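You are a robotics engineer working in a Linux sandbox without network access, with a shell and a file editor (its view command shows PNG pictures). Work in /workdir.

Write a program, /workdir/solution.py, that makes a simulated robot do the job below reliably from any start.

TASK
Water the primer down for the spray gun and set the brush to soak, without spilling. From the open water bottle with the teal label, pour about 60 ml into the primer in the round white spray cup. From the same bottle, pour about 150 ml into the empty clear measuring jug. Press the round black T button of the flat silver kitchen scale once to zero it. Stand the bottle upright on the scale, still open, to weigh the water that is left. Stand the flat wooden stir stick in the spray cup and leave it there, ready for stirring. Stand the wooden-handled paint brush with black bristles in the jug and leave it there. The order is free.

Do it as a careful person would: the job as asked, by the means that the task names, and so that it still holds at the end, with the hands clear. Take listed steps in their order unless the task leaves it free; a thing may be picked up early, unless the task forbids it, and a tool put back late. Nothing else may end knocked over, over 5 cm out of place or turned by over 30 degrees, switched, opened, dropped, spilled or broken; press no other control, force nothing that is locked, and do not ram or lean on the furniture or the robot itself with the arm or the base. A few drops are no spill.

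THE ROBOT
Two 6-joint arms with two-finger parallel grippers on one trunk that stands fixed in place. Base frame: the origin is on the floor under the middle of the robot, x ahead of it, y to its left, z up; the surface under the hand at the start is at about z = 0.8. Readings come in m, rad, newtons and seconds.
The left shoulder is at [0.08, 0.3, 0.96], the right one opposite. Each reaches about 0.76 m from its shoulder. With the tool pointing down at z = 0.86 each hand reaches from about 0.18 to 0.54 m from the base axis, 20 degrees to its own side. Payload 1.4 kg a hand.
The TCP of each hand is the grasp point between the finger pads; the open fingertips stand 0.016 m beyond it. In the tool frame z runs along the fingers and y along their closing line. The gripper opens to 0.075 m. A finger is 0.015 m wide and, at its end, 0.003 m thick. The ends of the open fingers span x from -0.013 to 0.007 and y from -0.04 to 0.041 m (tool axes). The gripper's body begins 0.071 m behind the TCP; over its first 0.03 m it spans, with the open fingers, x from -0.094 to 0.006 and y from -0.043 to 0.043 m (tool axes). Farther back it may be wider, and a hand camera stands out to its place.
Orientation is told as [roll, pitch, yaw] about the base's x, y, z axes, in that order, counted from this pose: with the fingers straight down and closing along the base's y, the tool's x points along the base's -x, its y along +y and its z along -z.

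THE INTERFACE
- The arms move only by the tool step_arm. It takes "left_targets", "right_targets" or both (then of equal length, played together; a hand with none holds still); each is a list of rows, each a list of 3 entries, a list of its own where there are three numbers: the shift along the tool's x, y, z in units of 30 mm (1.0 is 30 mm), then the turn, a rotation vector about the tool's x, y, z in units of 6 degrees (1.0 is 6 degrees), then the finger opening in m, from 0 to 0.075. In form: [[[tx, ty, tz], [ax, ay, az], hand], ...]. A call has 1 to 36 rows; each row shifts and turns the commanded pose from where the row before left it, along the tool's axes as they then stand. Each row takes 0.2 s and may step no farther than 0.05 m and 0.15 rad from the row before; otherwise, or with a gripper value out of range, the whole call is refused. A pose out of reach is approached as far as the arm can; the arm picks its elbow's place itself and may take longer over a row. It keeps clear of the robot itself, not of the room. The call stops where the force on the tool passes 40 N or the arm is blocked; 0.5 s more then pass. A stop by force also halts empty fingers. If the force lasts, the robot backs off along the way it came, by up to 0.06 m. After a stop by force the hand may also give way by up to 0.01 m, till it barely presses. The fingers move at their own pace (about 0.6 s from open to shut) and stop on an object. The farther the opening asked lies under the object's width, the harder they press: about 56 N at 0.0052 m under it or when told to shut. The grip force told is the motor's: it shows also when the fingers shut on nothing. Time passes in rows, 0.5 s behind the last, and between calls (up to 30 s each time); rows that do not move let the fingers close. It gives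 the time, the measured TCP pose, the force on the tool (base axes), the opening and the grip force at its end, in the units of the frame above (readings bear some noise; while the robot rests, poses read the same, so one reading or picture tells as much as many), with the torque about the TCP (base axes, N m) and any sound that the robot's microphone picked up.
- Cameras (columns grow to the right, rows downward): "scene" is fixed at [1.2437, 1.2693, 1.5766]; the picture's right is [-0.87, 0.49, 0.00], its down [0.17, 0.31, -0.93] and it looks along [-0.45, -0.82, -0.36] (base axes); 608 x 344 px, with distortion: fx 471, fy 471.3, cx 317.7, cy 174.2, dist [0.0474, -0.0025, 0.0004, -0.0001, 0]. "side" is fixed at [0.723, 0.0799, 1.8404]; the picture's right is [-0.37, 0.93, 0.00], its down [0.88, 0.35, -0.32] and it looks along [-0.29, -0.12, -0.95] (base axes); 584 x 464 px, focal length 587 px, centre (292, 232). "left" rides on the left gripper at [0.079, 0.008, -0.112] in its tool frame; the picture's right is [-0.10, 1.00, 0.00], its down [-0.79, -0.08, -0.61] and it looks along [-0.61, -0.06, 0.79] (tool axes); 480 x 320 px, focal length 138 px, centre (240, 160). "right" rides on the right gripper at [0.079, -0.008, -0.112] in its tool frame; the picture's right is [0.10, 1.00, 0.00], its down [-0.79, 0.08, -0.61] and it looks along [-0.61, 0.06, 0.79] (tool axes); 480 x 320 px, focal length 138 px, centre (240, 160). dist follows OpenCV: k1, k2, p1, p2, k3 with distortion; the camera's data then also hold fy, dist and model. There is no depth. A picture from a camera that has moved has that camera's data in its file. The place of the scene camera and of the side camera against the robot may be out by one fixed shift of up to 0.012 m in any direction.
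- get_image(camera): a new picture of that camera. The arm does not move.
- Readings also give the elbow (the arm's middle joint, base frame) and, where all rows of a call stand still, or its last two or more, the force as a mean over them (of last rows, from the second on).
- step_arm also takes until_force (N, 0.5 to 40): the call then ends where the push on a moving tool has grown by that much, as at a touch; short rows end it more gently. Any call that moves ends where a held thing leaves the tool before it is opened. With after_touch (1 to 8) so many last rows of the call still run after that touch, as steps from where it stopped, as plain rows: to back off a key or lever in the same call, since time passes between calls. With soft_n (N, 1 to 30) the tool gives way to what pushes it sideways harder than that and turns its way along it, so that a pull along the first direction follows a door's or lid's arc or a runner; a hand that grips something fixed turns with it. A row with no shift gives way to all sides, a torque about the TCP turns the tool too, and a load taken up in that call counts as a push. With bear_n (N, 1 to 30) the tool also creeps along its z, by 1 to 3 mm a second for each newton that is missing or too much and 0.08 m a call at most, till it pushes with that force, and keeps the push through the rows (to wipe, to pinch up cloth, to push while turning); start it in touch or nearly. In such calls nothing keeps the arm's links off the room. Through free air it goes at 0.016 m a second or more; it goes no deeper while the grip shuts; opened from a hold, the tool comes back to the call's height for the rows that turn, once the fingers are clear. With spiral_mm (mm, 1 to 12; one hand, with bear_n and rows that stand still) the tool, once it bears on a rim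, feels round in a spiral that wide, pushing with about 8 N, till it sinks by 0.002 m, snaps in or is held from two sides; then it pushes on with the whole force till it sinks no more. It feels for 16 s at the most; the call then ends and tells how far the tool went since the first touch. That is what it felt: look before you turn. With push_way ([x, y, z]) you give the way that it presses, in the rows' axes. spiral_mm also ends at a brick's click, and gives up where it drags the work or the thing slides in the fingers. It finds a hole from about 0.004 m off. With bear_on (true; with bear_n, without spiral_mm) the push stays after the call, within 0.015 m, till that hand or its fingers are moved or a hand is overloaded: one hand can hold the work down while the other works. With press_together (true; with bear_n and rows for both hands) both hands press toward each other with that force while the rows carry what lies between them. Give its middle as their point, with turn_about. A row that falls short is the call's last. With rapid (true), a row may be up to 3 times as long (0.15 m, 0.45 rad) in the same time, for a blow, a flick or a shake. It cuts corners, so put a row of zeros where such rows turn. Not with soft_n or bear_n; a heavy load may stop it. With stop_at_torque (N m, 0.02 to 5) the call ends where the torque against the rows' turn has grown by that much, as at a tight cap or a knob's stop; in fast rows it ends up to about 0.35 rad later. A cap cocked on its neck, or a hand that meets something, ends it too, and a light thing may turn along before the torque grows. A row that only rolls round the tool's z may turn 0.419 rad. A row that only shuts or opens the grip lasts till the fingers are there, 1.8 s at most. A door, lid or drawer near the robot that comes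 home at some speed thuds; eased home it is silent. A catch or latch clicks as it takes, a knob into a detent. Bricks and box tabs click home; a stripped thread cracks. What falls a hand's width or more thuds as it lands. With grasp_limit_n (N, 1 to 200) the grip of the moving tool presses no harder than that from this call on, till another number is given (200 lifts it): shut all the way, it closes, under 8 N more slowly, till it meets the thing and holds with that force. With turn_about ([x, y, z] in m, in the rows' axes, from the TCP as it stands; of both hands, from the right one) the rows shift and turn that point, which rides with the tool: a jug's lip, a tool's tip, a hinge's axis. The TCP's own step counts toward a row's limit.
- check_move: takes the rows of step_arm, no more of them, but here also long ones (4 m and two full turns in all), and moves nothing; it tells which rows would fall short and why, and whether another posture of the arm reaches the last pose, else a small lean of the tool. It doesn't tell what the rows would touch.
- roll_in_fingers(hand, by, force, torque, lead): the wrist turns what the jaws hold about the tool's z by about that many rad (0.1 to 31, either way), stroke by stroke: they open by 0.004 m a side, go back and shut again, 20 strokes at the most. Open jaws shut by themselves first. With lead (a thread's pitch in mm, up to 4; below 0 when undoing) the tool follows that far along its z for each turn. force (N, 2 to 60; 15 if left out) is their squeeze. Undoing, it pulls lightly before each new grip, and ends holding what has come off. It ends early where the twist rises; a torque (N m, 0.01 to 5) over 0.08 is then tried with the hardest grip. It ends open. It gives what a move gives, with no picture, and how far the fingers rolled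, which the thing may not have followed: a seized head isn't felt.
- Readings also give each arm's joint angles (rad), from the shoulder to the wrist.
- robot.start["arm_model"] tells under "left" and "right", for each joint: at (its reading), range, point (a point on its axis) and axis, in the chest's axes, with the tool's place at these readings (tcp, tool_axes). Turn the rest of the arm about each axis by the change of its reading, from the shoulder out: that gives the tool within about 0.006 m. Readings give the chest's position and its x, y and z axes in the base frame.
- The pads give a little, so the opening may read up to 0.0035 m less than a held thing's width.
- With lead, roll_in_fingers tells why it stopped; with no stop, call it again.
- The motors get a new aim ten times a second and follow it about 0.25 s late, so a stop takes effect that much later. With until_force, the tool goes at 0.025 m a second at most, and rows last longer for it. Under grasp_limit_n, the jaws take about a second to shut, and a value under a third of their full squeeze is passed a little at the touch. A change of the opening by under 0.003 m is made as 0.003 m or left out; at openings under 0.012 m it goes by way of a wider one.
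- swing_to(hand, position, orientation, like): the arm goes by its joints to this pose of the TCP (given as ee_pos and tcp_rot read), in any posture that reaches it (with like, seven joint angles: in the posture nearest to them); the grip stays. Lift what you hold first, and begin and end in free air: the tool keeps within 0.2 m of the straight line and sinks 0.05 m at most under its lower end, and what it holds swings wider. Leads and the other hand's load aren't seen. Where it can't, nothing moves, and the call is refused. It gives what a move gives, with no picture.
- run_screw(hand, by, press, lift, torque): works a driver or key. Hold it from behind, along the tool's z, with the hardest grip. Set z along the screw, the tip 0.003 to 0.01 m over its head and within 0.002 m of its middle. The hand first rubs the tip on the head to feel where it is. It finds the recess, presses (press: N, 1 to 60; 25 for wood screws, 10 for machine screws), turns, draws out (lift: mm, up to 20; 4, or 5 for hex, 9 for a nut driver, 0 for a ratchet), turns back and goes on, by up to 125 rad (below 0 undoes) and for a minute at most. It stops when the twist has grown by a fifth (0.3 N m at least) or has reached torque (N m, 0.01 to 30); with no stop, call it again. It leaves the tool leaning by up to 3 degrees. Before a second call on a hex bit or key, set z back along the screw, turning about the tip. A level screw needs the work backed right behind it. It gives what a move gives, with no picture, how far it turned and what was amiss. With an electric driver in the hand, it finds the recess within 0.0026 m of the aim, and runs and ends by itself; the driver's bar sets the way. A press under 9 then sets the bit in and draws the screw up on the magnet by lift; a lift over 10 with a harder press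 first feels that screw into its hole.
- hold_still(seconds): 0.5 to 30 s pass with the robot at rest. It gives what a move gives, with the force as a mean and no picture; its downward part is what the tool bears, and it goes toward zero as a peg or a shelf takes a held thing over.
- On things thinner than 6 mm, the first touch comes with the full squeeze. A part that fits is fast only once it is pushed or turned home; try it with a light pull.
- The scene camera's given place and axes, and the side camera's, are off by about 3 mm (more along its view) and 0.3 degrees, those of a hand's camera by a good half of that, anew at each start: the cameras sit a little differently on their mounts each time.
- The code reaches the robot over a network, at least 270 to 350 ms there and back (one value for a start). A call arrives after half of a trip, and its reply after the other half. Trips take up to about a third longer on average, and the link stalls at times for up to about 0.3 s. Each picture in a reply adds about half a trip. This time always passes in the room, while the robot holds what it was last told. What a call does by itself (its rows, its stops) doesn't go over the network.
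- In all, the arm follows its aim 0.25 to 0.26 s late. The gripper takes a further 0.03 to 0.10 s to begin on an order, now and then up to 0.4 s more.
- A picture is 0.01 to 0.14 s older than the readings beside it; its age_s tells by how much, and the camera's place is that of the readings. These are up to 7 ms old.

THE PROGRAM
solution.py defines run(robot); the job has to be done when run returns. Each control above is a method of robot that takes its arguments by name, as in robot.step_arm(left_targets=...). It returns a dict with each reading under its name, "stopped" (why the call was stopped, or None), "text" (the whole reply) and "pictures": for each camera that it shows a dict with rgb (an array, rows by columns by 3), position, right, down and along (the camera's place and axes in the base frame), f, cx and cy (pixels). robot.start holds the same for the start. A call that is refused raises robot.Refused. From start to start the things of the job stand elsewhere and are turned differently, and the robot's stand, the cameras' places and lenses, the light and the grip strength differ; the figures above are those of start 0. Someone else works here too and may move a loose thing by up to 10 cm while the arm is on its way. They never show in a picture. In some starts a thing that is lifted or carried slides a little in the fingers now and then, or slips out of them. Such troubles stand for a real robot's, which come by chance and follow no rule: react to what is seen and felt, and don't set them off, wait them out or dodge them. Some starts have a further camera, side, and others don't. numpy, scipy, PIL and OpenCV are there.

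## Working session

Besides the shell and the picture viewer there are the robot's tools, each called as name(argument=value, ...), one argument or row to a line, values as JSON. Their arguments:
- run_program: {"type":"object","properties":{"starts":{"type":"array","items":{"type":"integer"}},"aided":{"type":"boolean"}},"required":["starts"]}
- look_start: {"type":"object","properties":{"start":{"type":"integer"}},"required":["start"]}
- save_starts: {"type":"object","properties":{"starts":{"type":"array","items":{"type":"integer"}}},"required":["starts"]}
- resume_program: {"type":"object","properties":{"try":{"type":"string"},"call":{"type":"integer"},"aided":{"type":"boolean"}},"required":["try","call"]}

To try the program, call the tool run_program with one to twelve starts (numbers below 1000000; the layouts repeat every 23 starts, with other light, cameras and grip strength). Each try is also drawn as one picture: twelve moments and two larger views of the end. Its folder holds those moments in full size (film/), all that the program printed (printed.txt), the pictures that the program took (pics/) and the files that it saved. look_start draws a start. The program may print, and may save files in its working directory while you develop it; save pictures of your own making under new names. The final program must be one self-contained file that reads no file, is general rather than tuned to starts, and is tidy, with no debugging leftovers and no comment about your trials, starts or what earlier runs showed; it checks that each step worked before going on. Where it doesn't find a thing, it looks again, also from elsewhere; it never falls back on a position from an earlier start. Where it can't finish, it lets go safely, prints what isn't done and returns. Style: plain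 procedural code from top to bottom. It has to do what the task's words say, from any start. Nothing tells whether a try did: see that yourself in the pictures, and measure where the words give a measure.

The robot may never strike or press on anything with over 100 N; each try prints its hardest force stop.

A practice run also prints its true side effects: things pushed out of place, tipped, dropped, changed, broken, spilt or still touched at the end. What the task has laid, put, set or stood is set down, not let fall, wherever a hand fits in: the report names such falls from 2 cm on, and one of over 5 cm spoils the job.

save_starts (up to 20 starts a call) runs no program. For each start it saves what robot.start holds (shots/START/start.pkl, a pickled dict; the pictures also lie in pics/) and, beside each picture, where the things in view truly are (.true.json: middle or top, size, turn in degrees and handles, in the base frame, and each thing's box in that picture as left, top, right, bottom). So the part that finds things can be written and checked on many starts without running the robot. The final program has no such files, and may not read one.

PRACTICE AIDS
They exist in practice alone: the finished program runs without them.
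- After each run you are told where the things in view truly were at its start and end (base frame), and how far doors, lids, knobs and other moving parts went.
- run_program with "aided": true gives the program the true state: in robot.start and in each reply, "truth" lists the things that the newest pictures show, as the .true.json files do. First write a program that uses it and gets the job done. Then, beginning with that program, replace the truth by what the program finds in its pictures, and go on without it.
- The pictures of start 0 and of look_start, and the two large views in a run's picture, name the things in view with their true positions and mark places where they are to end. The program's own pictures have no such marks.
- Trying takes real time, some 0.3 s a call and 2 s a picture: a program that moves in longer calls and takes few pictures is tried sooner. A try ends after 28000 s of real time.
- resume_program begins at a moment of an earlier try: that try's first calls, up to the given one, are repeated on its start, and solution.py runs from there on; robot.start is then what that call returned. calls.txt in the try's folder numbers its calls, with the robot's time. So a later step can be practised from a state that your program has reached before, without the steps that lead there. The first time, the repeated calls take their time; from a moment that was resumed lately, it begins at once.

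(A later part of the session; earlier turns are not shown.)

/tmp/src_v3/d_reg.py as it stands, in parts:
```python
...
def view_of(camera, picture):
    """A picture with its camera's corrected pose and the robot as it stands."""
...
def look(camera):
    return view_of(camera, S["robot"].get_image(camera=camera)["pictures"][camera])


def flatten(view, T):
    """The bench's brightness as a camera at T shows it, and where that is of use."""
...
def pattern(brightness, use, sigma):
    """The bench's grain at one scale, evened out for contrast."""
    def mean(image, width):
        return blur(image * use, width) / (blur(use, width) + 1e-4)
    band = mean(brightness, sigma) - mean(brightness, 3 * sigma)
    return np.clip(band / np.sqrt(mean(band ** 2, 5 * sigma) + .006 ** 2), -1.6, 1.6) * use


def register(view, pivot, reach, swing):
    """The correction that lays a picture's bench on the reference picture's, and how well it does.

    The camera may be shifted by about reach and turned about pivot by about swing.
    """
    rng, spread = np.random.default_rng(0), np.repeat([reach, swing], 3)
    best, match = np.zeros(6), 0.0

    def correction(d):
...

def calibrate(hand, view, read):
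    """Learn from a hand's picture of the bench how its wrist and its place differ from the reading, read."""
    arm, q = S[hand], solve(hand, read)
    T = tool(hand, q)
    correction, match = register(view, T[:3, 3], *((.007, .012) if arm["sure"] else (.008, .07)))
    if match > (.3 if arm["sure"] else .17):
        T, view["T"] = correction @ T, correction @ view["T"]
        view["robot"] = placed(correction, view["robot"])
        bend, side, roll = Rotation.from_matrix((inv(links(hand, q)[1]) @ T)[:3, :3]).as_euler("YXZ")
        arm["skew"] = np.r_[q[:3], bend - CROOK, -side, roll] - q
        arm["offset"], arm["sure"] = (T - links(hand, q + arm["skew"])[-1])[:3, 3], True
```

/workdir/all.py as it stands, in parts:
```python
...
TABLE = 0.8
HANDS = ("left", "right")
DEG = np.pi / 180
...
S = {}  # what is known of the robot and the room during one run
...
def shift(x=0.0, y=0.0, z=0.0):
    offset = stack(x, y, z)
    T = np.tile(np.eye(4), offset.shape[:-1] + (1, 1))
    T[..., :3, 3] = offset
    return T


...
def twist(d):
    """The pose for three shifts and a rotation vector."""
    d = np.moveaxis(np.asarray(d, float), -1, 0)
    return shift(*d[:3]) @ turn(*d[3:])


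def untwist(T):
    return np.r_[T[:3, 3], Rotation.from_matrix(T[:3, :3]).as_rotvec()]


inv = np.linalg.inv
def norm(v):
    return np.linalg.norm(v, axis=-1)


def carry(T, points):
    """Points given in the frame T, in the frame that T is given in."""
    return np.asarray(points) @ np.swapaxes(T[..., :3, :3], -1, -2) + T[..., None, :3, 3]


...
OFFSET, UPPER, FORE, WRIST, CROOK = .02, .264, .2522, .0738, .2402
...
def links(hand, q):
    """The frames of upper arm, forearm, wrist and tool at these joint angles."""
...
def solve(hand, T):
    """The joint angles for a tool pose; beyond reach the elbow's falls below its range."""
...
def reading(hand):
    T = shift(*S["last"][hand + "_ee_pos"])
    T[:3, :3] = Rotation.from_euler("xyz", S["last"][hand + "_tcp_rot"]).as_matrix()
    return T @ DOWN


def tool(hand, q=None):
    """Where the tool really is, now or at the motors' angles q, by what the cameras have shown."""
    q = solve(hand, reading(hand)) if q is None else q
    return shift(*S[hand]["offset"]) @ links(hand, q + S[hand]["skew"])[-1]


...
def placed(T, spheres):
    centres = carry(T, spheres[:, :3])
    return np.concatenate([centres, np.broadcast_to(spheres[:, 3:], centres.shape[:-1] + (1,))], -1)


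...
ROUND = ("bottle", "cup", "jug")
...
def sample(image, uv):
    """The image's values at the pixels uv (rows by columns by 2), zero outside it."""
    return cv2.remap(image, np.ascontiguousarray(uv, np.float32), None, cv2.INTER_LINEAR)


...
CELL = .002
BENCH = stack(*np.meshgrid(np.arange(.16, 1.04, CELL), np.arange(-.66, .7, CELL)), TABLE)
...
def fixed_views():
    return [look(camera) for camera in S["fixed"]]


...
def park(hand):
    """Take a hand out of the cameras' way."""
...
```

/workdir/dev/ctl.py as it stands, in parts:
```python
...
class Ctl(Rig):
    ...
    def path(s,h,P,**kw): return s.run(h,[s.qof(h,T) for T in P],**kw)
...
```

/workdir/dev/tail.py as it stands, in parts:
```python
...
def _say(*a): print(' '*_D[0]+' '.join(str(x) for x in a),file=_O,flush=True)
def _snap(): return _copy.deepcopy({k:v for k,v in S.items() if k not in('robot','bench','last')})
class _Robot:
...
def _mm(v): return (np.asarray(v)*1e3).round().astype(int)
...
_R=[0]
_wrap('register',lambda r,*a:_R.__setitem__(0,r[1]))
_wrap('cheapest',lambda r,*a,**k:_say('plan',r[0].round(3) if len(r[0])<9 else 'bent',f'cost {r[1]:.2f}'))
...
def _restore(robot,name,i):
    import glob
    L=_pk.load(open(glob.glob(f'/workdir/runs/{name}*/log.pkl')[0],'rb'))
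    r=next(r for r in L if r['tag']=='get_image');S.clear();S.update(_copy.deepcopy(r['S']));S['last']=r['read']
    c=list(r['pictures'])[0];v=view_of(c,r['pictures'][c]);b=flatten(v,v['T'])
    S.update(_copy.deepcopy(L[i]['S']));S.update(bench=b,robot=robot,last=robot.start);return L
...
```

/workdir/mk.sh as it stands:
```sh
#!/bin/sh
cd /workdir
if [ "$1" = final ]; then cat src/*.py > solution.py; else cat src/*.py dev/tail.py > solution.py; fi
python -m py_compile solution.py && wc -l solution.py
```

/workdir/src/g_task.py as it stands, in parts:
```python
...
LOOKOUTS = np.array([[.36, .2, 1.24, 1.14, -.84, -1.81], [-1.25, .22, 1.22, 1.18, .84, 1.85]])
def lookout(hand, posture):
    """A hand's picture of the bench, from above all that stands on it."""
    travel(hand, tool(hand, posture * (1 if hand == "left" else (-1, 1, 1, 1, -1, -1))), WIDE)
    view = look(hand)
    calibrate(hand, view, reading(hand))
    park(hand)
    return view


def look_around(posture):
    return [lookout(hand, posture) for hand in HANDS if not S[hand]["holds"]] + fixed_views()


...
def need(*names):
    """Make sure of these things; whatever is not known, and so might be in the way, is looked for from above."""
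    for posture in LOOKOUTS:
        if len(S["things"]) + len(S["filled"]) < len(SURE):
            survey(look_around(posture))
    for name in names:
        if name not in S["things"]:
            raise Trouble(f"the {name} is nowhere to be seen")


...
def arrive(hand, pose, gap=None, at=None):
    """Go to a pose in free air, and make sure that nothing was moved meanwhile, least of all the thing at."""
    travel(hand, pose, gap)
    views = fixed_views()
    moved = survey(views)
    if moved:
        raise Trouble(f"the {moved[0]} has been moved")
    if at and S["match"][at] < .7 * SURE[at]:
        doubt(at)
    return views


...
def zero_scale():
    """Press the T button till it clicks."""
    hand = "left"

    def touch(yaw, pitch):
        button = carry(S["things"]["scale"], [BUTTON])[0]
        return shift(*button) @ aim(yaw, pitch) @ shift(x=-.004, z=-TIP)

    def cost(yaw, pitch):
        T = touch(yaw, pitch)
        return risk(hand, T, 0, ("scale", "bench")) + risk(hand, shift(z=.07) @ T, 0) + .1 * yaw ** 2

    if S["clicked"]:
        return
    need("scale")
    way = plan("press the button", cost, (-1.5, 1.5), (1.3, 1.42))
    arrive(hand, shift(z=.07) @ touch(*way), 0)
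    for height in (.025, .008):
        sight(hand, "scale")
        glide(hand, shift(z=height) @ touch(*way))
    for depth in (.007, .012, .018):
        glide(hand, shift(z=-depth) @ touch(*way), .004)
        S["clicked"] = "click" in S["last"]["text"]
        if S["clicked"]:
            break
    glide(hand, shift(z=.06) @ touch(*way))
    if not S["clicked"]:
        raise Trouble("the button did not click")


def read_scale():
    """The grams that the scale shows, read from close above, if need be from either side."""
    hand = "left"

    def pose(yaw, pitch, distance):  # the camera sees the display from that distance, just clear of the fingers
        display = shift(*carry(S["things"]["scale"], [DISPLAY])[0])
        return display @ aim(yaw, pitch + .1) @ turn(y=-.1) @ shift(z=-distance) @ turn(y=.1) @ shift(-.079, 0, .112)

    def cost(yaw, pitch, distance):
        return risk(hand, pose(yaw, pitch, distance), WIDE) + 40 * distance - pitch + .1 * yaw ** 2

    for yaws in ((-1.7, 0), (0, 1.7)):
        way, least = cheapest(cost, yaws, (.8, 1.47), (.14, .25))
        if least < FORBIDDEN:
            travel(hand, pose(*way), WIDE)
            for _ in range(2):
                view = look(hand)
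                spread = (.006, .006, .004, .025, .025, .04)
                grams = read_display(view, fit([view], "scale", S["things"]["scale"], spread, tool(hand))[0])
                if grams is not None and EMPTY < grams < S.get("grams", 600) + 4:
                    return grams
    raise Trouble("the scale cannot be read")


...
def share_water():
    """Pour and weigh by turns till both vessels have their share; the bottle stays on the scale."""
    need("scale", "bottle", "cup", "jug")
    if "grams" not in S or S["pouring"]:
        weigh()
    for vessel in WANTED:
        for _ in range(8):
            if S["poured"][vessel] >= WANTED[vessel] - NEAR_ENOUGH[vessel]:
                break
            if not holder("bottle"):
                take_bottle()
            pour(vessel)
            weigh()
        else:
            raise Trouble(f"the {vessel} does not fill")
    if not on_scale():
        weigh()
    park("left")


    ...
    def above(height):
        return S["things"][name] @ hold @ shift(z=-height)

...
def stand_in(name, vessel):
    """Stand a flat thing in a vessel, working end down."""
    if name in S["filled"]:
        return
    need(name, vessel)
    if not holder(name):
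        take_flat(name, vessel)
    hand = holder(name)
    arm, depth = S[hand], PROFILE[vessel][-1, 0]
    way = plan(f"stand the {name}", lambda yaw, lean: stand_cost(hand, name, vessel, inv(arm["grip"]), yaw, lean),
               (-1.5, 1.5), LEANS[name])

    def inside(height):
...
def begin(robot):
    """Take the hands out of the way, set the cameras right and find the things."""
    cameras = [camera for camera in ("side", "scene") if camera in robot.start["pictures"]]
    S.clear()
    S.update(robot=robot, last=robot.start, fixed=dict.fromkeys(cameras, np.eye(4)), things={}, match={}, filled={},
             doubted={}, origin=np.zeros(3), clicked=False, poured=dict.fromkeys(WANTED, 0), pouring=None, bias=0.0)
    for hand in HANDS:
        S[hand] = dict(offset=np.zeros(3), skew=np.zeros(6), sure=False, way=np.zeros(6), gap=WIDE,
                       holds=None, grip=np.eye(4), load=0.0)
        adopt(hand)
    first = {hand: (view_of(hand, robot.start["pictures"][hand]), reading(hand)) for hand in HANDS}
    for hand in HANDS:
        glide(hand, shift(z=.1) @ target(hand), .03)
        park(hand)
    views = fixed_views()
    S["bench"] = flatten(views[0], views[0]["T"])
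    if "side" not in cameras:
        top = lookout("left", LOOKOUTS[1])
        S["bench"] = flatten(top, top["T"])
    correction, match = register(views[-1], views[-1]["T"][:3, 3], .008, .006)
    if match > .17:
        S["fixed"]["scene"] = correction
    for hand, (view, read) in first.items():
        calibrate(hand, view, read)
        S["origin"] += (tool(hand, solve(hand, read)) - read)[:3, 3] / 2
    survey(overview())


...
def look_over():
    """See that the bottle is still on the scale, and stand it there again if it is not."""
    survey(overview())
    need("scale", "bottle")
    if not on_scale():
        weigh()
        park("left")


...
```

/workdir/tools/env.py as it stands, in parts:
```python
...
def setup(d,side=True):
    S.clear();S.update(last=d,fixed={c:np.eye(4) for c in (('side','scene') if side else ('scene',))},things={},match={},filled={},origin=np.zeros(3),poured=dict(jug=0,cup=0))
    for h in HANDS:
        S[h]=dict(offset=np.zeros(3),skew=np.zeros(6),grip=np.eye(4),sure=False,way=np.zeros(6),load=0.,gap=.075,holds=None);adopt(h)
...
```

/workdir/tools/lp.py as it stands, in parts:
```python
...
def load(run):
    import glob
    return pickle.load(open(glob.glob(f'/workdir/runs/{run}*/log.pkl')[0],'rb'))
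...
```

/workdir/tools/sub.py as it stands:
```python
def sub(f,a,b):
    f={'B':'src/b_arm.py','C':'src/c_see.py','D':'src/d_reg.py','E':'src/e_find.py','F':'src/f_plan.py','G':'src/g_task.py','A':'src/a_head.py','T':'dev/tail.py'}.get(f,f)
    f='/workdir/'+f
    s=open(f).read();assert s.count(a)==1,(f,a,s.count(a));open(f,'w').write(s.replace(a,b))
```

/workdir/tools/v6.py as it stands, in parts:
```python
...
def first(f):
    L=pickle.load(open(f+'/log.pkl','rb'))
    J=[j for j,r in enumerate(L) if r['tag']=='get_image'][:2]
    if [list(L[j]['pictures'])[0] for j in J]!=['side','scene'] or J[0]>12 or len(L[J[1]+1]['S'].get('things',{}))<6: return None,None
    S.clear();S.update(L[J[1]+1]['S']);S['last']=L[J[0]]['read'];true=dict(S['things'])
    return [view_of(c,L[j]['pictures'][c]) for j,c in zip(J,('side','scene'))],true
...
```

```bash
cd /workdir; ls dev; for s in 4623 4618 4645 4626; do echo == $s; grep -E "^ *(cal|survey)" runs/045_start$s/out.txt | head -8 | cut -c1-230; done; echo; grep -nE "TROUBLE|display|fit scale|fit bottle|^ *!" runs/045_start4618/out.txt | head -30 | cut -c1-170
```

```text
__pycache__
cam.py
ctl.py
exp_dip.py
kin.py
noside
reg.py
tail.py
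== 4623
  cal left None [11 -7 -2] [ 2.3 -0.3 -2.7] q=0.45
 cal left None [15 -2 -7] [ 3.  -1.1 -4.4] q=0.51
 cal right None [23  6 -4] [ 4.7 -1.2 -4.2] q=0.41
  cal left None [17  6 -5] [ 1.5 -0.6 -2.8] q=0.44
  cal right None [22  5 -8] [ 5.  -1.1 -4.1] q=0.64
 survey sca 0.71/147>0.71[-1  1] bot 0.61/244>0.61[-2  3] cup 0.48/191>0.48[0 1] jug 0.33/214>0.33 sti 0.74/191>0.74[-1 -2] bru 0.05/13>0.50[-3  7] ['scale', 'bottle', 'cup', 'jug', 'stick', 'brush']
 survey sca 0.92/58[-1  1] bot 0.70/117[-2  3] cup 0.69/67[0 1] jug 0.47/79 sti 0.42/69[-1 -2] bru 0.65/45[-3  7] 
 cal left None [ 9  0 -3] [ 1.7 -0.7 -2.4] q=0.58
== 4618
  cal left None [0 0 0] [0. 0. 0.] q=0.15
 cal left None [11 12  4] [ 0.2 -0.6 -1.7] q=0.44
 cal right None [  3 -16  -5] [-0.   0.6  4.1] q=0.47
  cal left None [14 13 22] [ 1.  -1.2 -1.1] q=0.63
  cal right None [-15 -18   1] [-2.7  0.2  6. ] q=0.58
 survey sca 0.21/160>0.51[19 -9] bot 0.30/218>0.40[1 0] cup 0.63/170>0.63[13 -7] jug 0.27/233>0.27 sti 0.24/68>0.59 bru 0.46/162>0.46[3 2] ['scale', 'bottle', 'cup', 'brush']
  cal left None [16 12 28] [ 1.3 -0.9 -0.8] q=0.63
  cal right None [-21 -15   3] [-3.2 -0.1  6.2] q=0.62
== 4645
  cal left None [16  2  2] [ 4.3 -1.7 -3. ] q=0.38
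 cal left None [16  2  2] [ 4.3 -1.7 -3. ] q=0.09
 cal right None [7 1 0] [ 2.6 -0.   2.8] q=0.25
  cal left None [16  2  2] [ 4.3 -1.7 -3. ] q=0.30
  cal right None [10  7 -7] [ 2.7 -0.1  3.3] q=0.50
 survey sca 0.23/131>0.61[ 3 15] bot 0.28/202>0.44[ 0 11] cup 0.17/163>0.30 jug 0.16/184>0.16 sti 0.45/130>0.57 bru -0.02/99>0.31 ['scale', 'bottle']
  cal left None [16 15  2] [ 2.2 -1.3 -3.1] q=0.38
  cal right None [ 11   6 -12] [2.7 0.1 3.5] q=0.48
== 4626
  cal left None [  0   9 -10] [-4.3  1.5 -0.1] q=0.27
 cal left None [18 13 -7] [-4.7  1.4  0.1] q=0.33
 cal right None [14  3  0] [-0.4 -0.4 -0.2] q=0.37
  cal left None [18 13 -7] [-4.7  1.4  0.1] q=0.20
  cal right None [13  3 -1] [-1.7 -1.1 -1.7] q=0.63
 survey sca 0.21/139>0.37 bot 0.16/253>0.38[12  5] cup 0.22/196>0.30 jug 0.10/218>0.18 sti 0.23/210>0.38 bru 0.10/19>0.37 ['bottle']
  cal left None [18 13 -7] [-4.7  1.4  0.1] q=0.17
  cal right None [ 6  6 -4] [-2.4 -1.2 -1.7] q=0.66

54: TROUBLE the jug has been moved
100: fit scale left83 q=0.69 w=72 moved [-1 15  0] [ 0.  0. -0.] | vs truth [14  5  0] tilt 0.0/0
103: fit scale left85 q=0.68 w=68 moved [1 2 0] [0.  0.  1.1] | vs truth [15  7  0] tilt 0.0/0
105: ! 87 ['heard: click']
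124: fit bottle left100 q=0.42 w=137 moved [ 2  6 -8] [-0.  -0.2  0. ] | vs truth [ 3  4 -8] tilt 0.2/0
126: fit bottle left102 q=0.25 w=166 moved [-1  2 -2] [ 0.4 -0.2  0. ] | vs truth [ 1  0 -2] tilt 0.5/0
127: TROUBLE the bottle is not seen where it was
151: fit bottle left117 q=0.40 w=139 moved [2 9 1] [ 0.1 -0.   0. ] | vs truth [4 7 1] tilt 0.1/0
153: fit bottle left119 q=0.30 w=167 moved [-3  1 -3] [ 0.4 -0.1 -0. ] | vs truth [-1 -1 -3] tilt 0.4/0
159: fit bottle scene125 q=0.55 w=92 moved [ 1  1 -5] [-0.   1.2  0. ] | vs truth [ 2 -2 -1] tilt 1.9/2
160: fit bottle scene125 q=0.54 w=94 moved [ 1  1 -5] [-0. -0.  0.] | vs truth [ 2 -2 -1] tilt 0.7/2
161: fit bottle scene125 q=0.56 w=92 moved [  1   1 -17] [-0.   1.5 -0. ] | vs truth [ 2 -2 -1] tilt 2.2/2
162: fit bottle scene125 q=0.55 w=90 moved [-1  1 -1] [-0.   0.1  0. ] | vs truth [ 1 -1 -1] tilt 2.2/2
163: fit bottle scene125 q=0.55 w=92 moved [0 2 7] [-0.   1.5  0. ] | vs truth [ 1  0 -1] tilt 2.2/2
164: fit bottle scene125 q=0.56 w=91 moved [-1  1 -1] [-0.   0.1  0. ] | vs truth [ 0  1 -2] tilt 2.3/2
165: fit bottle scene125 q=0.55 w=92 moved [  1   0 -40] [-0.   0.9  0. ] | vs truth [ 2 -3  0] tilt 1.6/2
166: fit bottle scene125 q=0.55 w=92 moved [ 0  1 -1] [ 0.   0.1 -0. ] | vs truth [ 2 -2 -1] tilt 1.7/2
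167: fit bottle scene125 q=0.55 w=92 moved [ 0  4 30] [0.  1.1 0. ] | vs truth [ 0  1 -2] tilt 1.8/2
168: fit bottle scene125 q=0.56 w=91 moved [-1  1 -1] [-0.   0.3  0. ] | vs truth [ 0  2 -3] tilt 2.0/2
174: fit bottle scene127 q=0.59 w=77 moved [-5 -1 -1] [-0.   0.5  0. ] | vs truth [-1  2 -4] tilt 0.4/2
175: fit bottle scene127 q=0.59 w=77 moved [-5 -1 -1] [-0.  0. -0.] | vs truth [-1  2 -4] tilt 0.1/2
176: fit bottle scene127 q=0.59 w=78 moved [ -5  -2 -12] [ 0. -0.  0.] | vs truth [-1  1 -3] tilt 0.1/2
177: fit bottle scene127 q=0.59 w=77 moved [-1  1 -1] [ 0.   0.1 -0. ] | vs truth [-1  2 -4] tilt 0.1/2
178: fit bottle scene127 q=0.59 w=77 moved [-6  0 11] [-0.   0.3 -0. ] | vs truth [-2  3 -5] tilt 0.2/2
179: fit bottle scene127 q=0.59 w=77 moved [-1  1  0] [-0. -0. -0.] | vs truth [-2  3 -5] tilt 0.2/2
180: fit bottle scene127 q=0.59 w=79 moved [ -4  -2 -35] [ 0.  0. -0.] | vs truth [ 0  0 -3] tilt 0.1/2
181: fit bottle scene127 q=0.59 w=79 moved [-1  1  0] [0.  0.1 0. ] | vs truth [ 0  1 -3] tilt 0.1/2
182: fit bottle scene127 q=0.59 w=77 moved [-7  1 34] [-0.  1. -0.] | vs truth [-3  4 -5] tilt 0.9/2
183: fit bottle scene127 q=0.59 w=77 moved [-1  1  0] [-0.  -0.1  0. ] | vs truth [-3  5 -5] tilt 0.8/2
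192: fit scale left134 q=0.21 w=84 moved [-6  4 -5] [ 0.1  1.  -0.9] | vs truth [14 -5 -5] tilt 1.0/0
```

```bash
cd /workdir && cp -r src /tmp/src_v4 && cat > /tmp/e7.py <<'E'
import sys
sys.path.insert(0,'tools'); from sub import sub
s=open('src/d_reg.py').read()
a=s.index('def register(');b=s.index('def calibrate(')
s=s[:a]+'''def grain_at(grain, T, poses, points):
    """The grain at points of the bench, if the camera that was taken to be at T is really at these poses."""
    rays = carry(T @ inv(poses), points) - T[:3, 3]
    spots = T[:2, 3] + rays[..., :2] * (TABLE - T[2, 3]) / np.minimum(rays[..., 2:], -1e-3)
    return sample(grain, (spots.reshape(-1, len(points), 2) - BENCH[0, 0, :2]) / CELL)


def register(view, pivot, reach, swing, mutual=False):
    """The poses of a picture's camera and of the reference's at which they show the bench alike, and how alike.

    The camera may be shifted by about reach and turned about pivot by about swing. So may the reference's
    if that is mutual: two pictures of a flat bench from different places agree only at their true tilts.
    """
    rng, views, count = np.random.default_rng(0), (view, S["reference"]), 12 if mutual else 6
    spread = np.resize(np.repeat([reach, swing], 3), count)
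    nudge = np.diag(np.resize(np.repeat([.0005, .002], 3), count) / spread)
    best, match = np.zeros(count), 0.0

    def poses(d):
        return (shift(*pivot) @ twist((d * spread)[..., :6]) @ shift(*-pivot) @ view["T"],
                views[1]["T"] @ twist((d * spread)[..., 6:] if mutual else np.zeros(6)))

    for sigma in (3, 2, 1.2):
        taken = poses(best)
        maps = [flatten(*pair) for pair in zip(views, taken)]
        shared = BENCH[maps[0][1] * maps[1][1] > 0]
        if len(shared) < 1500:
            return *taken, 0.0
        odds = 1 / norm(shared - taken[0][:3, 3])
        points = rng.choice(shared, min(len(shared) // 2, 8000), replace=False, p=odds / odds.sum())
        grains = [pattern(*pair, sigma) for pair in maps]

        def shown(d, number=None):
            return [grain_at(*three, points[:number]) for three in zip(grains, taken, poses(d))]

        starts, results = best[None], []
        if sigma == 3:
            starts = rng.normal(0, .7, (500 * count, count))
            starts = starts[np.argsort(-np.multiply(*shown(starts, 700)).sum(1))[:count]]
        for d in starts:
            for _ in range(10):
                seen, known = shown(d + np.vstack([np.zeros(count), nudge, -nudge]))
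                miss = seen - known
                slope = (miss[1:-count] - miss[-count:]) / (2 * nudge.diagonal()[:, None])
                weighted = slope * (seen[0] * known[0] != 0) / (1 + (miss[0] / .7) ** 2) ** 2 * .12 / sigma ** 2
                d = d - np.linalg.solve(weighted @ slope.T + np.eye(count), 1.5 * weighted @ miss[0] + d)
            results.append((seen[0] @ known[0] / (norm(seen[0]) * norm(known[0]) + 1e-9), d))
        match, best = max(results, key=lambda result: result[0])
    return *poses(best), match


'''+s[b:]
open('src/d_reg.py','w').write(s)
sub('D','''    correction, match = register(view, T[:3, 3], *((.007, .012) if arm["sure"] else (.008, .07)))
    if match > (.3 if arm["sure"] else .17):
        T, view["T"] = correction @ T, correction @ view["T"]
        view["robot"] = placed(correction, view["robot"])
''','''    camera, _, match = register(view, T[:3, 3], *((.007, .012) if arm["sure"] else (.008, .07)))
    if match > (.3 if arm["sure"] else .17):
        correction = camera @ inv(view["T"])
        T, view["T"], view["robot"] = correction @ T, camera, placed(correction, view["robot"])
''')
E
python /tmp/e7.py; cat > tools/x1.py <<'E'
from env import *
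for f in sorted(glob.glob('/workdir/runs/045_*'))[int(sys.argv[1])::2]:
    L=pickle.load(open(f+'/log.pkl','rb'));d=L[0];setup(d);side=view_of('side',d['pictures']['side'])
    J=[j for j,r in enumerate(L) if r['tag']=='get_image' and list(r['pictures'])[0] in HANDS][:3];V=[];TR=[]
    for j in J:
        S['last']=L[j]['read'];h=list(L[j]['pictures'])[0];v=view_of(h,L[j]['pictures'][h]);V.append(v)
        S['reference']=side;T,_,q=register(v,v['T'][:3,3],.008,.07);TR.append(T)
        print(f[-4:],h,'true',round(q,2),((T-v['T'])[:3,3]*1e3).round(),(untwist(T@inv(v['T']))[3:]/DEG).round(1))
    for a,b in((0,1),(0,2),(1,2)):
        S['reference']=V[a];t=time.time();B,A,q=register(V[b],V[b]['T'][:3,3],.005,.06,True)
        print('   ',a,b,round(q,2),*[(((X-TR[i])[:3,3]*1e3).round(),(untwist(X@inv(TR[i]))[3:]/DEG).round(1)) for X,i in((A,a),(B,b))],f'{time.time()-t:.0f}s')
E
(python tools/x1.py 0 > /tmp/o0 2>&1 & python tools/x1.py 1 > /tmp/o1 2>&1; wait); cat /tmp/o0 /tmp/o1 | sed 's/array//g'
```

```text
4618 left true 0.66 [  5.  14. -11.] [-0.7  1.3  1.5]
4618 left true 0.6 [-1.  9.  2.] [-2.   1.7  1.6]
4618 right true 0.63 [ 3.  1. -6.] [ 2.5  2.  -1.4]
    0 1 0.62 (([ -6., -11.,   8.]), ([-0.6, -0.4, -1.8])) (([ 5., -7., -0.]), ([-1. , -0.6, -1.5])) 3s
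    0 2 0.63 (([-4., -9., 13.]), ([ 1. , -0.2,  1.2])) (([-3., -4.,  5.]), ([ 0.4, -1. ,  0.5])) 3s
    1 2 0.5 (([-2., -8., -0.]), ([-0.1,  0.4, -0. ])) (([-4.,  1.,  5.]), ([-0.7,  0.3, -0.2])) 4s
4626 left true 0.63 [-6. -2.  9.] [-3.1 -1.3  1. ]
4626 left true 0.6 [-2. -3. -3.] [ 1.6 -1.4  1.4]
4626 right true 0.58 [-0. -1. -3.] [-2.4 -2.1  0.3]
    0 1 0.63 (([ -2.,   5., -12.]), ([ 0.6, -0.9,  0.5])) (([4., 4., 2.]), ([0.7, 0.2, 0.2])) 4s
    0 2 0.65 (([ 6., -1., -8.]), ([-0.1, -0.3, -1.5])) (([ 0., -4., -5.]), ([ 0. ,  0.1, -1.2])) 4s
    1 2 0.51 (([1., 2., 8.]), ([0.5, 0.2, 0.5])) (([-2.,  6., -0.]), ([-0.1, -0.6,  0.5])) 4s
4623 left true 0.62 [ 4.  2. -7.] [-0.3  0.7  1.4]
4623 left true 0.53 [ 1.  6. -2.] [-1.9  1.   1.3]
4623 right true 0.57 [ 11.  10. -13.] [-1.5  2.5  1.8]
    0 1 0.58 (([-8., -1.,  5.]), ([-1. , -0.8, -1. ])) (([-2., -4.,  2.]), ([-0.6, -0.8, -0.5])) 3s
    0 2 0.67 (([-8., -0.,  5.]), ([-0.3, -0.8, -0.9])) (([ -8., -10.,  12.]), ([-0.4, -0.6, -0.9])) 3s
    1 2 0.47 (([ 0., -6.,  7.]), ([ 0.2, -0.3, -1.5])) (([-15.,  -9.,  10.]), ([-0.5, -0.1, -1.7])) 4s
4645 left true 0.55 [ 17.   1. -13.] [0.1 2.7 0.8]
4645 left true 0.46 [ 9.  5. -5.] [-3.7  1.9  1. ]
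4645 right true 0.44 [12. -3. -7.] [ 1.7  3.9 -1.9]
    0 1 0.43 (([-14.,  -8.,  12.]), ([-2. , -3.2, -1.1])) (([-7., -2.,  6.]), ([-1.1, -3.8, -0.3])) 4s
    0 2 0.5 (([-17.,   2.,  12.]), ([ 1.6, -1. ,  0.2])) (([-9., -2.,  8.]), ([ 1.3, -0.5, -0.4])) 3s
    1 2 0.23 (([-11.,  -5.,   6.]), ([ 1. , -2. ,  1.7])) (([-8., -2.,  2.]), ([-0.7, -3. ,  0.8])) 3s
```

```bash
cd /workdir && python - <<'E'
import sys
sys.path.insert(0,'tools'); from sub import sub
sub('D','''            for _ in range(10):
                seen, known''','''            for _ in range(80 if mutual and sigma < 3 else 10):
                seen, known''')
E
(python tools/x1.py 0 > /tmp/o0 2>&1 & python tools/x1.py 1 > /tmp/o1 2>&1; wait); cat /tmp/o0 /tmp/o1 | sed 's/array//g' | grep -v true
```

```text
    0 1 0.63 (([ -5., -15.,   9.]), ([-0.2,  0.1, -1.4])) (([ 6., -9.,  4.]), ([-0.6,  0.1, -1.5])) 5s
    0 2 0.65 (([-6., -9.,  9.]), ([ 0.4, -0.4,  1.3])) (([-2., -5.,  8.]), ([-0.1, -0.7,  0.7])) 5s
    1 2 0.51 (([-2., -7., -3.]), ([-0.4,  0.4,  0.3])) (([-2., -0.,  4.]), ([-0.7,  0.2,  0.1])) 5s
    0 1 0.61 (([-1.,  4., -7.]), ([ 0.3, -0.8,  0.8])) (([1., 5., 0.]), ([ 0.3, -0.1,  0.7])) 6s
    0 2 0.65 (([  3.,   4., -10.]), ([-0.7, -0.6, -1.3])) (([-1., -2., -2.]), ([-0.4, -0.2, -0.9])) 5s
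    1 2 0.52 (([6., 4., 4.]), ([ 0.2, -0.1, -0.2])) (([-1.,  3., -1.]), ([ 0.1, -0.6, -0.2])) 6s
    0 1 0.6 (([-5., -6.,  4.]), ([-0.2, -0.5, -0.7])) (([ 1., -3.,  6.]), ([-0.1, -0.4, -0.5])) 5s
    0 2 0.67 (([-9.,  2.,  7.]), ([-0.3, -0.7, -1.3])) (([-10., -10.,  14.]), ([-0.4, -0.4, -1.3])) 5s
    1 2 0.46 (([ 2., -7.,  3.]), ([-0.1, -0.4, -1.6])) (([-11., -12.,  10.]), ([-0.3,  0.2, -1.7])) 5s
    0 1 0.46 (([-15.,  -6.,  10.]), ([-1.7, -2.5, -1.6])) (([-5., -4.,  7.]), ([-0.9, -2.9, -0.8])) 6s
    0 2 0.5 (([-18.,   6.,   9.]), ([ 0.8, -1. ,  0.6])) (([-8.,  2., 12.]), ([ 0.6, -0.4,  0.2])) 7s
    1 2 0.26 (([-11.,   0.,   7.]), ([ 0.7, -1.7,  1.4])) (([-12.,   4.,   6.]), ([-1.3, -3. ,  0.7])) 6s
```

```bash
cd /workdir && cat > /tmp/e8.py <<'E'
import sys
sys.path.insert(0,'tools'); from sub import sub
s=open('src/d_reg.py').read()
a=s.index('def calibrate(')
s=s[:a]+'''def set_right(view, pivot, reach, swing, least):
    """Correct a picture's camera by the bench that it shows; gives the correction, or None if the match is poor."""
    camera, _, match = register(view, pivot, reach, swing)
    if match < least:
        return None
    correction = camera @ inv(view["T"])
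    view.update(T=camera, robot=placed(correction, view["robot"]))
    return correction


def calibrate(hand, view, read):
    """Learn from a hand's picture of the bench how its wrist and its place differ from the reading, read."""
    arm, q = S[hand], solve(hand, read)
    T = tool(hand, q)
    correction = set_right(view, T[:3, 3], *((.007, .012, .3) if arm["sure"] else (.008, .07, .17)))
    if correction is not None:
        T = correction @ T
        bend, side, roll = Rotation.from_matrix((inv(links(hand, q)[1]) @ T)[:3, :3]).as_euler("YXZ")
        arm["skew"] = np.r_[q[:3], bend - CROOK, -side, roll] - q
        arm["offset"], arm["sure"] = (T - links(hand, q + arm["skew"])[-1])[:3, 3], True
'''
open('src/d_reg.py','w').write(s)
sub('G','''    view = look(hand)
    calibrate(hand, view, reading(hand))
    park(hand)
    return view


def look_around(posture):
    return [lookout(hand, posture) for hand in HANDS if not S[hand]["holds"]] + fixed_views()
''','''    view = look(hand)
    park(hand)
    return view


def look_around(posture):
    views = [lookout(hand, posture) for hand in HANDS if not S[hand]["holds"]]
    return [view for view in views if set_right(view, view["T"][:3, 3], .008, .035, .3) is not None] + fixed_views()
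''')
sub('G','''    """Make sure of these things; whatever is not known, and so might be in the way, is looked for from above."""''',
'''    """Make sure of these things, and of all that might be knocked over; what is unknown is looked for from above."""''')
sub('G','''    for name in names:
        if name not in S["things"]:''','''    for name in ROUND + names:
        if name not in S["things"]:''')
sub('G','need("scale", "bottle", "cup", "jug")','need("scale")')
sub('G','need(name, vessel)','need(name)')
sub('G','need("scale", "bottle")','need("scale")')
sub('G','''            for _ in range(2):
                view = look(hand)
                spread = (.006, .006, .004, .025, .025, .04)
''','''            for slack in (1, 2):
                view, spread = look(hand), slack * np.array([.006, .006, .004, .025, .025, .04])
''')
s=open('src/g_task.py').read()
a=s.index('    views = fixed_views()\n    S["bench"]');b=s.index('    for hand, (view, read) in first.items():')
s=s[:a]+'''    if "side" in cameras:
        S["reference"] = look("side")
    else:
        S["reference"], view = lookout("left", LOOKOUTS[1]), lookout("right", LOOKOUTS[0])
        S["reference"]["T"] = register(view, view["T"][:3, 3], .005, .06, mutual=True)[1]
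    view = look("scene")
    correction = set_right(view, view["T"][:3, 3], .008, .006, .17)
    if correction is not None:
        S["fixed"]["scene"] = correction
'''+s[b:]
open('src/g_task.py','w').write(s)
s=open('dev/tail.py').read()
s=s.replace("('robot','bench','last')","('robot','reference','last')").replace("_R.__setitem__(0,r[1])","(_R.__setitem__(0,r[2]),_say('reg',a[0].get('cam'),f'q={r[2]:.2f}',_mm((r[0]-a[0]['T'])[:3,3]),(untwist(r[0]@inv(a[0]['T']))[3:]/DEG).round(1)))")
s=s.replace("v=view_of(c,r['pictures'][c]);b=flatten(v,v['T'])","b=view_of(c,r['pictures'][c])").replace("bench=b","reference=b")
open('dev/tail.py','w').write(s)
E
python /tmp/e8.py && grep -n '"bench"' src/*.py | cut -c1-120 | head -3; ./mk.sh
```

```text
src/f_plan.py:52:    if "bench" not in skip:
src/g_task.py:137:        return risk(hand, T, 0, ("scale", "bench")) + risk(hand, shift(z=.07) @ T, 0) + .1 * yaw ** 2
src/g_task.py:428:    return risk(hand, T, gap, (name, "bench")) + risk(hand, T @ shift(z=-.06), gap, (name,))
1674 solution.py
```

run_program(
  starts=[4618,4626,4645,4632],
  aided=true,
)

```text
start 4618: the program ran to its end; ended at 49 s after 16 calls; force stops 0; side effects: none; picture: runs/046_start4618/film.png
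truly, at the start (base frame, m): kitchen scale tare button middle [0.454, 0.275, 0.819], slid to -0.0 (shut 0.0, open 0.002); water bottle middle [0.776, 0.256, 0.9], turned 130.0 degrees; spray cup middle [0.493, 0.141, 0.859], turned 26.0 degrees; measuring jug middle [0.608, -0.044, 0.873], turned 176.0 degrees; kitchen scale pan top [0.558, 0.33, 0.818], turned -90.0 degrees; stir stick middle [0.373, 0.171, 0.802], turned -95.0 degrees; paint brush middle [0.419, -0.165, 0.808], turned -180.0 degrees; water bottle cap middle [0.41, 0.37, 0.805], turned -90.0 degrees; kitchen scale middle [0.54, 0.33, 0.809], turned -90.0 degrees
truly, at the end (base frame, m): kitchen scale tare button middle [0.454, 0.275, 0.819], slid to -0.0 (shut 0.0, open 0.002); water bottle middle [0.776, 0.256, 0.9], turned 130.0 degrees; spray cup middle [0.493, 0.141, 0.859], turned 26.0 degrees; measuring jug middle [0.608, -0.044, 0.873], turned 176.0 degrees; kitchen scale pan top [0.558, 0.33, 0.818], turned -90.0 degrees; stir stick middle [0.373, 0.171, 0.802], turned -95.0 degrees; paint brush middle [0.419, -0.165, 0.808], turned -180.0 degrees; water bottle cap middle [0.41, 0.37, 0.805], turned -90.0 degrees; kitchen scale middle [0.54, 0.33, 0.809], turned -90.0 degrees
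truly, parts that move: kitchen scale tare button slides from 0 (shut) to 2 (open) mm: -0 at the start, -0 to -0 on the way, -0 at the end
r(view, view["T"][:3, 3], .005, .06, mutual=True)[1]
                          ~~~~~~~~^^^^^^^^^^^^^^^^^^^^^^^^^^^^^^^^^^^^^^^^^^^^^^^^
  File "solution.py", line 1619, in g
    if after: after(r,*a,**k)
              ~~~~~^^^^^^^^^^
TypeError: <lambda>() got an unexpected keyword argument 'mutual'

start 4626: the program ran to its end; ended at 54 s after 16 calls; force stops 0; side effects: none; picture: runs/046_start4626/film.png
truly, at the start (base frame, m): kitchen scale tare button middle [0.404, 0.175, 0.819], slid to -0.0 (shut 0.0, open 0.002); water bottle middle [0.697, 0.063, 0.9], turned 111.0 degrees; spray cup middle [0.543, 0.034, 0.86], turned -18.0 degrees; measuring jug middle [0.568, -0.154, 0.873], turned 2.0 degrees; kitchen scale pan top [0.508, 0.23, 0.818], turned -90.0 degrees; stir stick middle [0.37, 0.03, 0.802], turned -90.0 degrees; paint brush middle [0.369, -0.265, 0.808], turned -180.0 degrees; water bottle cap middle [0.36, 0.27, 0.805], turned -90.0 degrees; kitchen scale middle [0.49, 0.23, 0.809], turned -90.0 degrees
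truly, at the end (base frame, m): kitchen scale tare button middle [0.404, 0.175, 0.819], slid to -0.0 (shut 0.0, open 0.002); water bottle middle [0.697, 0.063, 0.9], turned 111.0 degrees; spray cup middle [0.543, 0.034, 0.86], turned -18.0 degrees; measuring jug middle [0.568, -0.154, 0.873], turned 2.0 degrees; kitchen scale pan top [0.508, 0.23, 0.818], turned -90.0 degrees; stir stick middle [0.37, 0.03, 0.802], turned -90.0 degrees; paint brush middle [0.369, -0.265, 0.808], turned -180.0 degrees; water bottle cap middle [0.36, 0.27, 0.805], turned -90.0 degrees; kitchen scale middle [0.49, 0.23, 0.809], turned -90.0 degrees
truly, parts that move: kitchen scale tare button slides from 0 (shut) to 2 (open) mm: -0 at the start, -0 to -0 on the way, -0 at the end
r(view, view["T"][:3, 3], .005, .06, mutual=True)[1]
                          ~~~~~~~~^^^^^^^^^^^^^^^^^^^^^^^^^^^^^^^^^^^^^^^^^^^^^^^^
  File "solution.py", line 1619, in g
    if after: after(r,*a,**k)
              ~~~~~^^^^^^^^^^
TypeError: <lambda>() got an unexpected keyword argument 'mutual'

start 4645: the program ran to its end; ended at 51 s after 16 calls; force stops 0; side effects: none; picture: runs/046_start4645/film.png
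truly, at the start (base frame, m): kitchen scale tare button middle [0.504, 0.125, 0.819], slid to -0.0 (shut 0.0, open 0.002); water bottle middle [0.765, 0.062, 0.9], turned 140.0 degrees; spray cup middle [0.6, -0.022, 0.859], turned -87.0 degrees; measuring jug middle [0.624, -0.197, 0.872], turned -15.0 degrees; kitchen scale pan top [0.608, 0.18, 0.818], turned -90.0 degrees; stir stick middle [0.469, -0.099, 0.802], turned 77.0 degrees; paint brush middle [0.469, -0.315, 0.808], turned -180.0 degrees; water bottle cap middle [0.46, 0.22, 0.805], turned -90.0 degrees; kitchen scale middle [0.59, 0.18, 0.809], turned -90.0 degrees
truly, at the end (base frame, m): kitchen scale tare button middle [0.504, 0.125, 0.819], slid to -0.0 (shut 0.0, open 0.002); water bottle middle [0.765, 0.062, 0.9], turned 140.0 degrees; spray cup middle [0.6, -0.022, 0.859], turned -87.0 degrees; measuring jug middle [0.624, -0.197, 0.872], turned -15.0 degrees; kitchen scale pan top [0.608, 0.18, 0.818], turned -90.0 degrees; stir stick middle [0.469, -0.099, 0.802], turned 77.0 degrees; paint brush middle [0.469, -0.315, 0.808], turned -180.0 degrees; water bottle cap middle [0.46, 0.22, 0.805], turned -90.0 degrees
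truly, parts that move: kitchen scale tare button slides from 0 (shut) to 2 (open) mm: -0 at the start, -0 to -0 on the way, -0 at the end
r(view, view["T"][:3, 3], .005, .06, mutual=True)[1]
                          ~~~~~~~~^^^^^^^^^^^^^^^^^^^^^^^^^^^^^^^^^^^^^^^^^^^^^^^^
  File "solution.py", line 1619, in g
    if after: after(r,*a,**k)
              ~~~~~^^^^^^^^^^
TypeError: <lambda>() got an unexpected keyword argument 'mutual'

start 4632: the program ran to its end; ended at 51 s after 16 calls; force stops 0; side effects: none; picture: runs/046_start4632/film.png
truly, at the start (base frame, m): kitchen scale tare button middle [0.404, 0.225, 0.819], slid to -0.0 (shut 0.0, open 0.002); water bottle middle [0.753, 0.195, 0.9], turned -165.0 degrees; spray cup middle [0.551, 0.07, 0.86], turned -41.0 degrees; measuring jug middle [0.52, -0.125, 0.872], turned -90.0 degrees; kitchen scale pan top [0.508, 0.28, 0.818], turned -90.0 degrees; stir stick middle [0.37, 0.08, 0.802], turned -90.0 degrees; paint brush middle [0.369, -0.215, 0.808], turned -180.0 degrees; water bottle cap middle [0.36, 0.32, 0.805], turned -90.0 degrees; kitchen scale middle [0.49, 0.28, 0.809], turned -90.0 degrees
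truly, at the end (base frame, m): kitchen scale tare button middle [0.404, 0.225, 0.819], slid to -0.0 (shut 0.0, open 0.002); water bottle middle [0.753, 0.195, 0.9], turned -165.0 degrees; spray cup middle [0.551, 0.07, 0.86], turned -41.0 degrees; measuring jug middle [0.52, -0.125, 0.872], turned -90.0 degrees; kitchen scale pan top [0.508, 0.28, 0.818], turned -90.0 degrees; stir stick middle [0.37, 0.08, 0.802], turned -90.0 degrees; paint brush middle [0.369, -0.215, 0.808], turned -180.0 degrees; water bottle cap middle [0.36, 0.32, 0.805], turned -90.0 degrees; kitchen scale middle [0.49, 0.28, 0.809], turned -90.0 degrees
truly, parts that move: kitchen scale tare button slides from 0 (shut) to 2 (open) mm: -0 at the start, -0 to -0 on the way, -0 at the end
r(view, view["T"][:3, 3], .005, .06, mutual=True)[1]
                          ~~~~~~~~^^^^^^^^^^^^^^^^^^^^^^^^^^^^^^^^^^^^^^^^^^^^^^^^
  File "solution.py", line 1619, in g
    if after: after(r,*a,**k)
              ~~~~~^^^^^^^^^^
TypeError: <lambda>() got an unexpected keyword argument 'mutual'
```

```bash
cd /workdir && sed -i "s/_wrap('register',lambda r,\*a:/_wrap('register',lambda r,*a,**k:/" dev/tail.py && grep -n "_wrap('register'" dev/tail.py | cut -c1-60 && ./mk.sh
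```

```text
63:_wrap('register',lambda r,*a,**k:(_R.__setitem__(0,r[2]),
1674 solution.py
```

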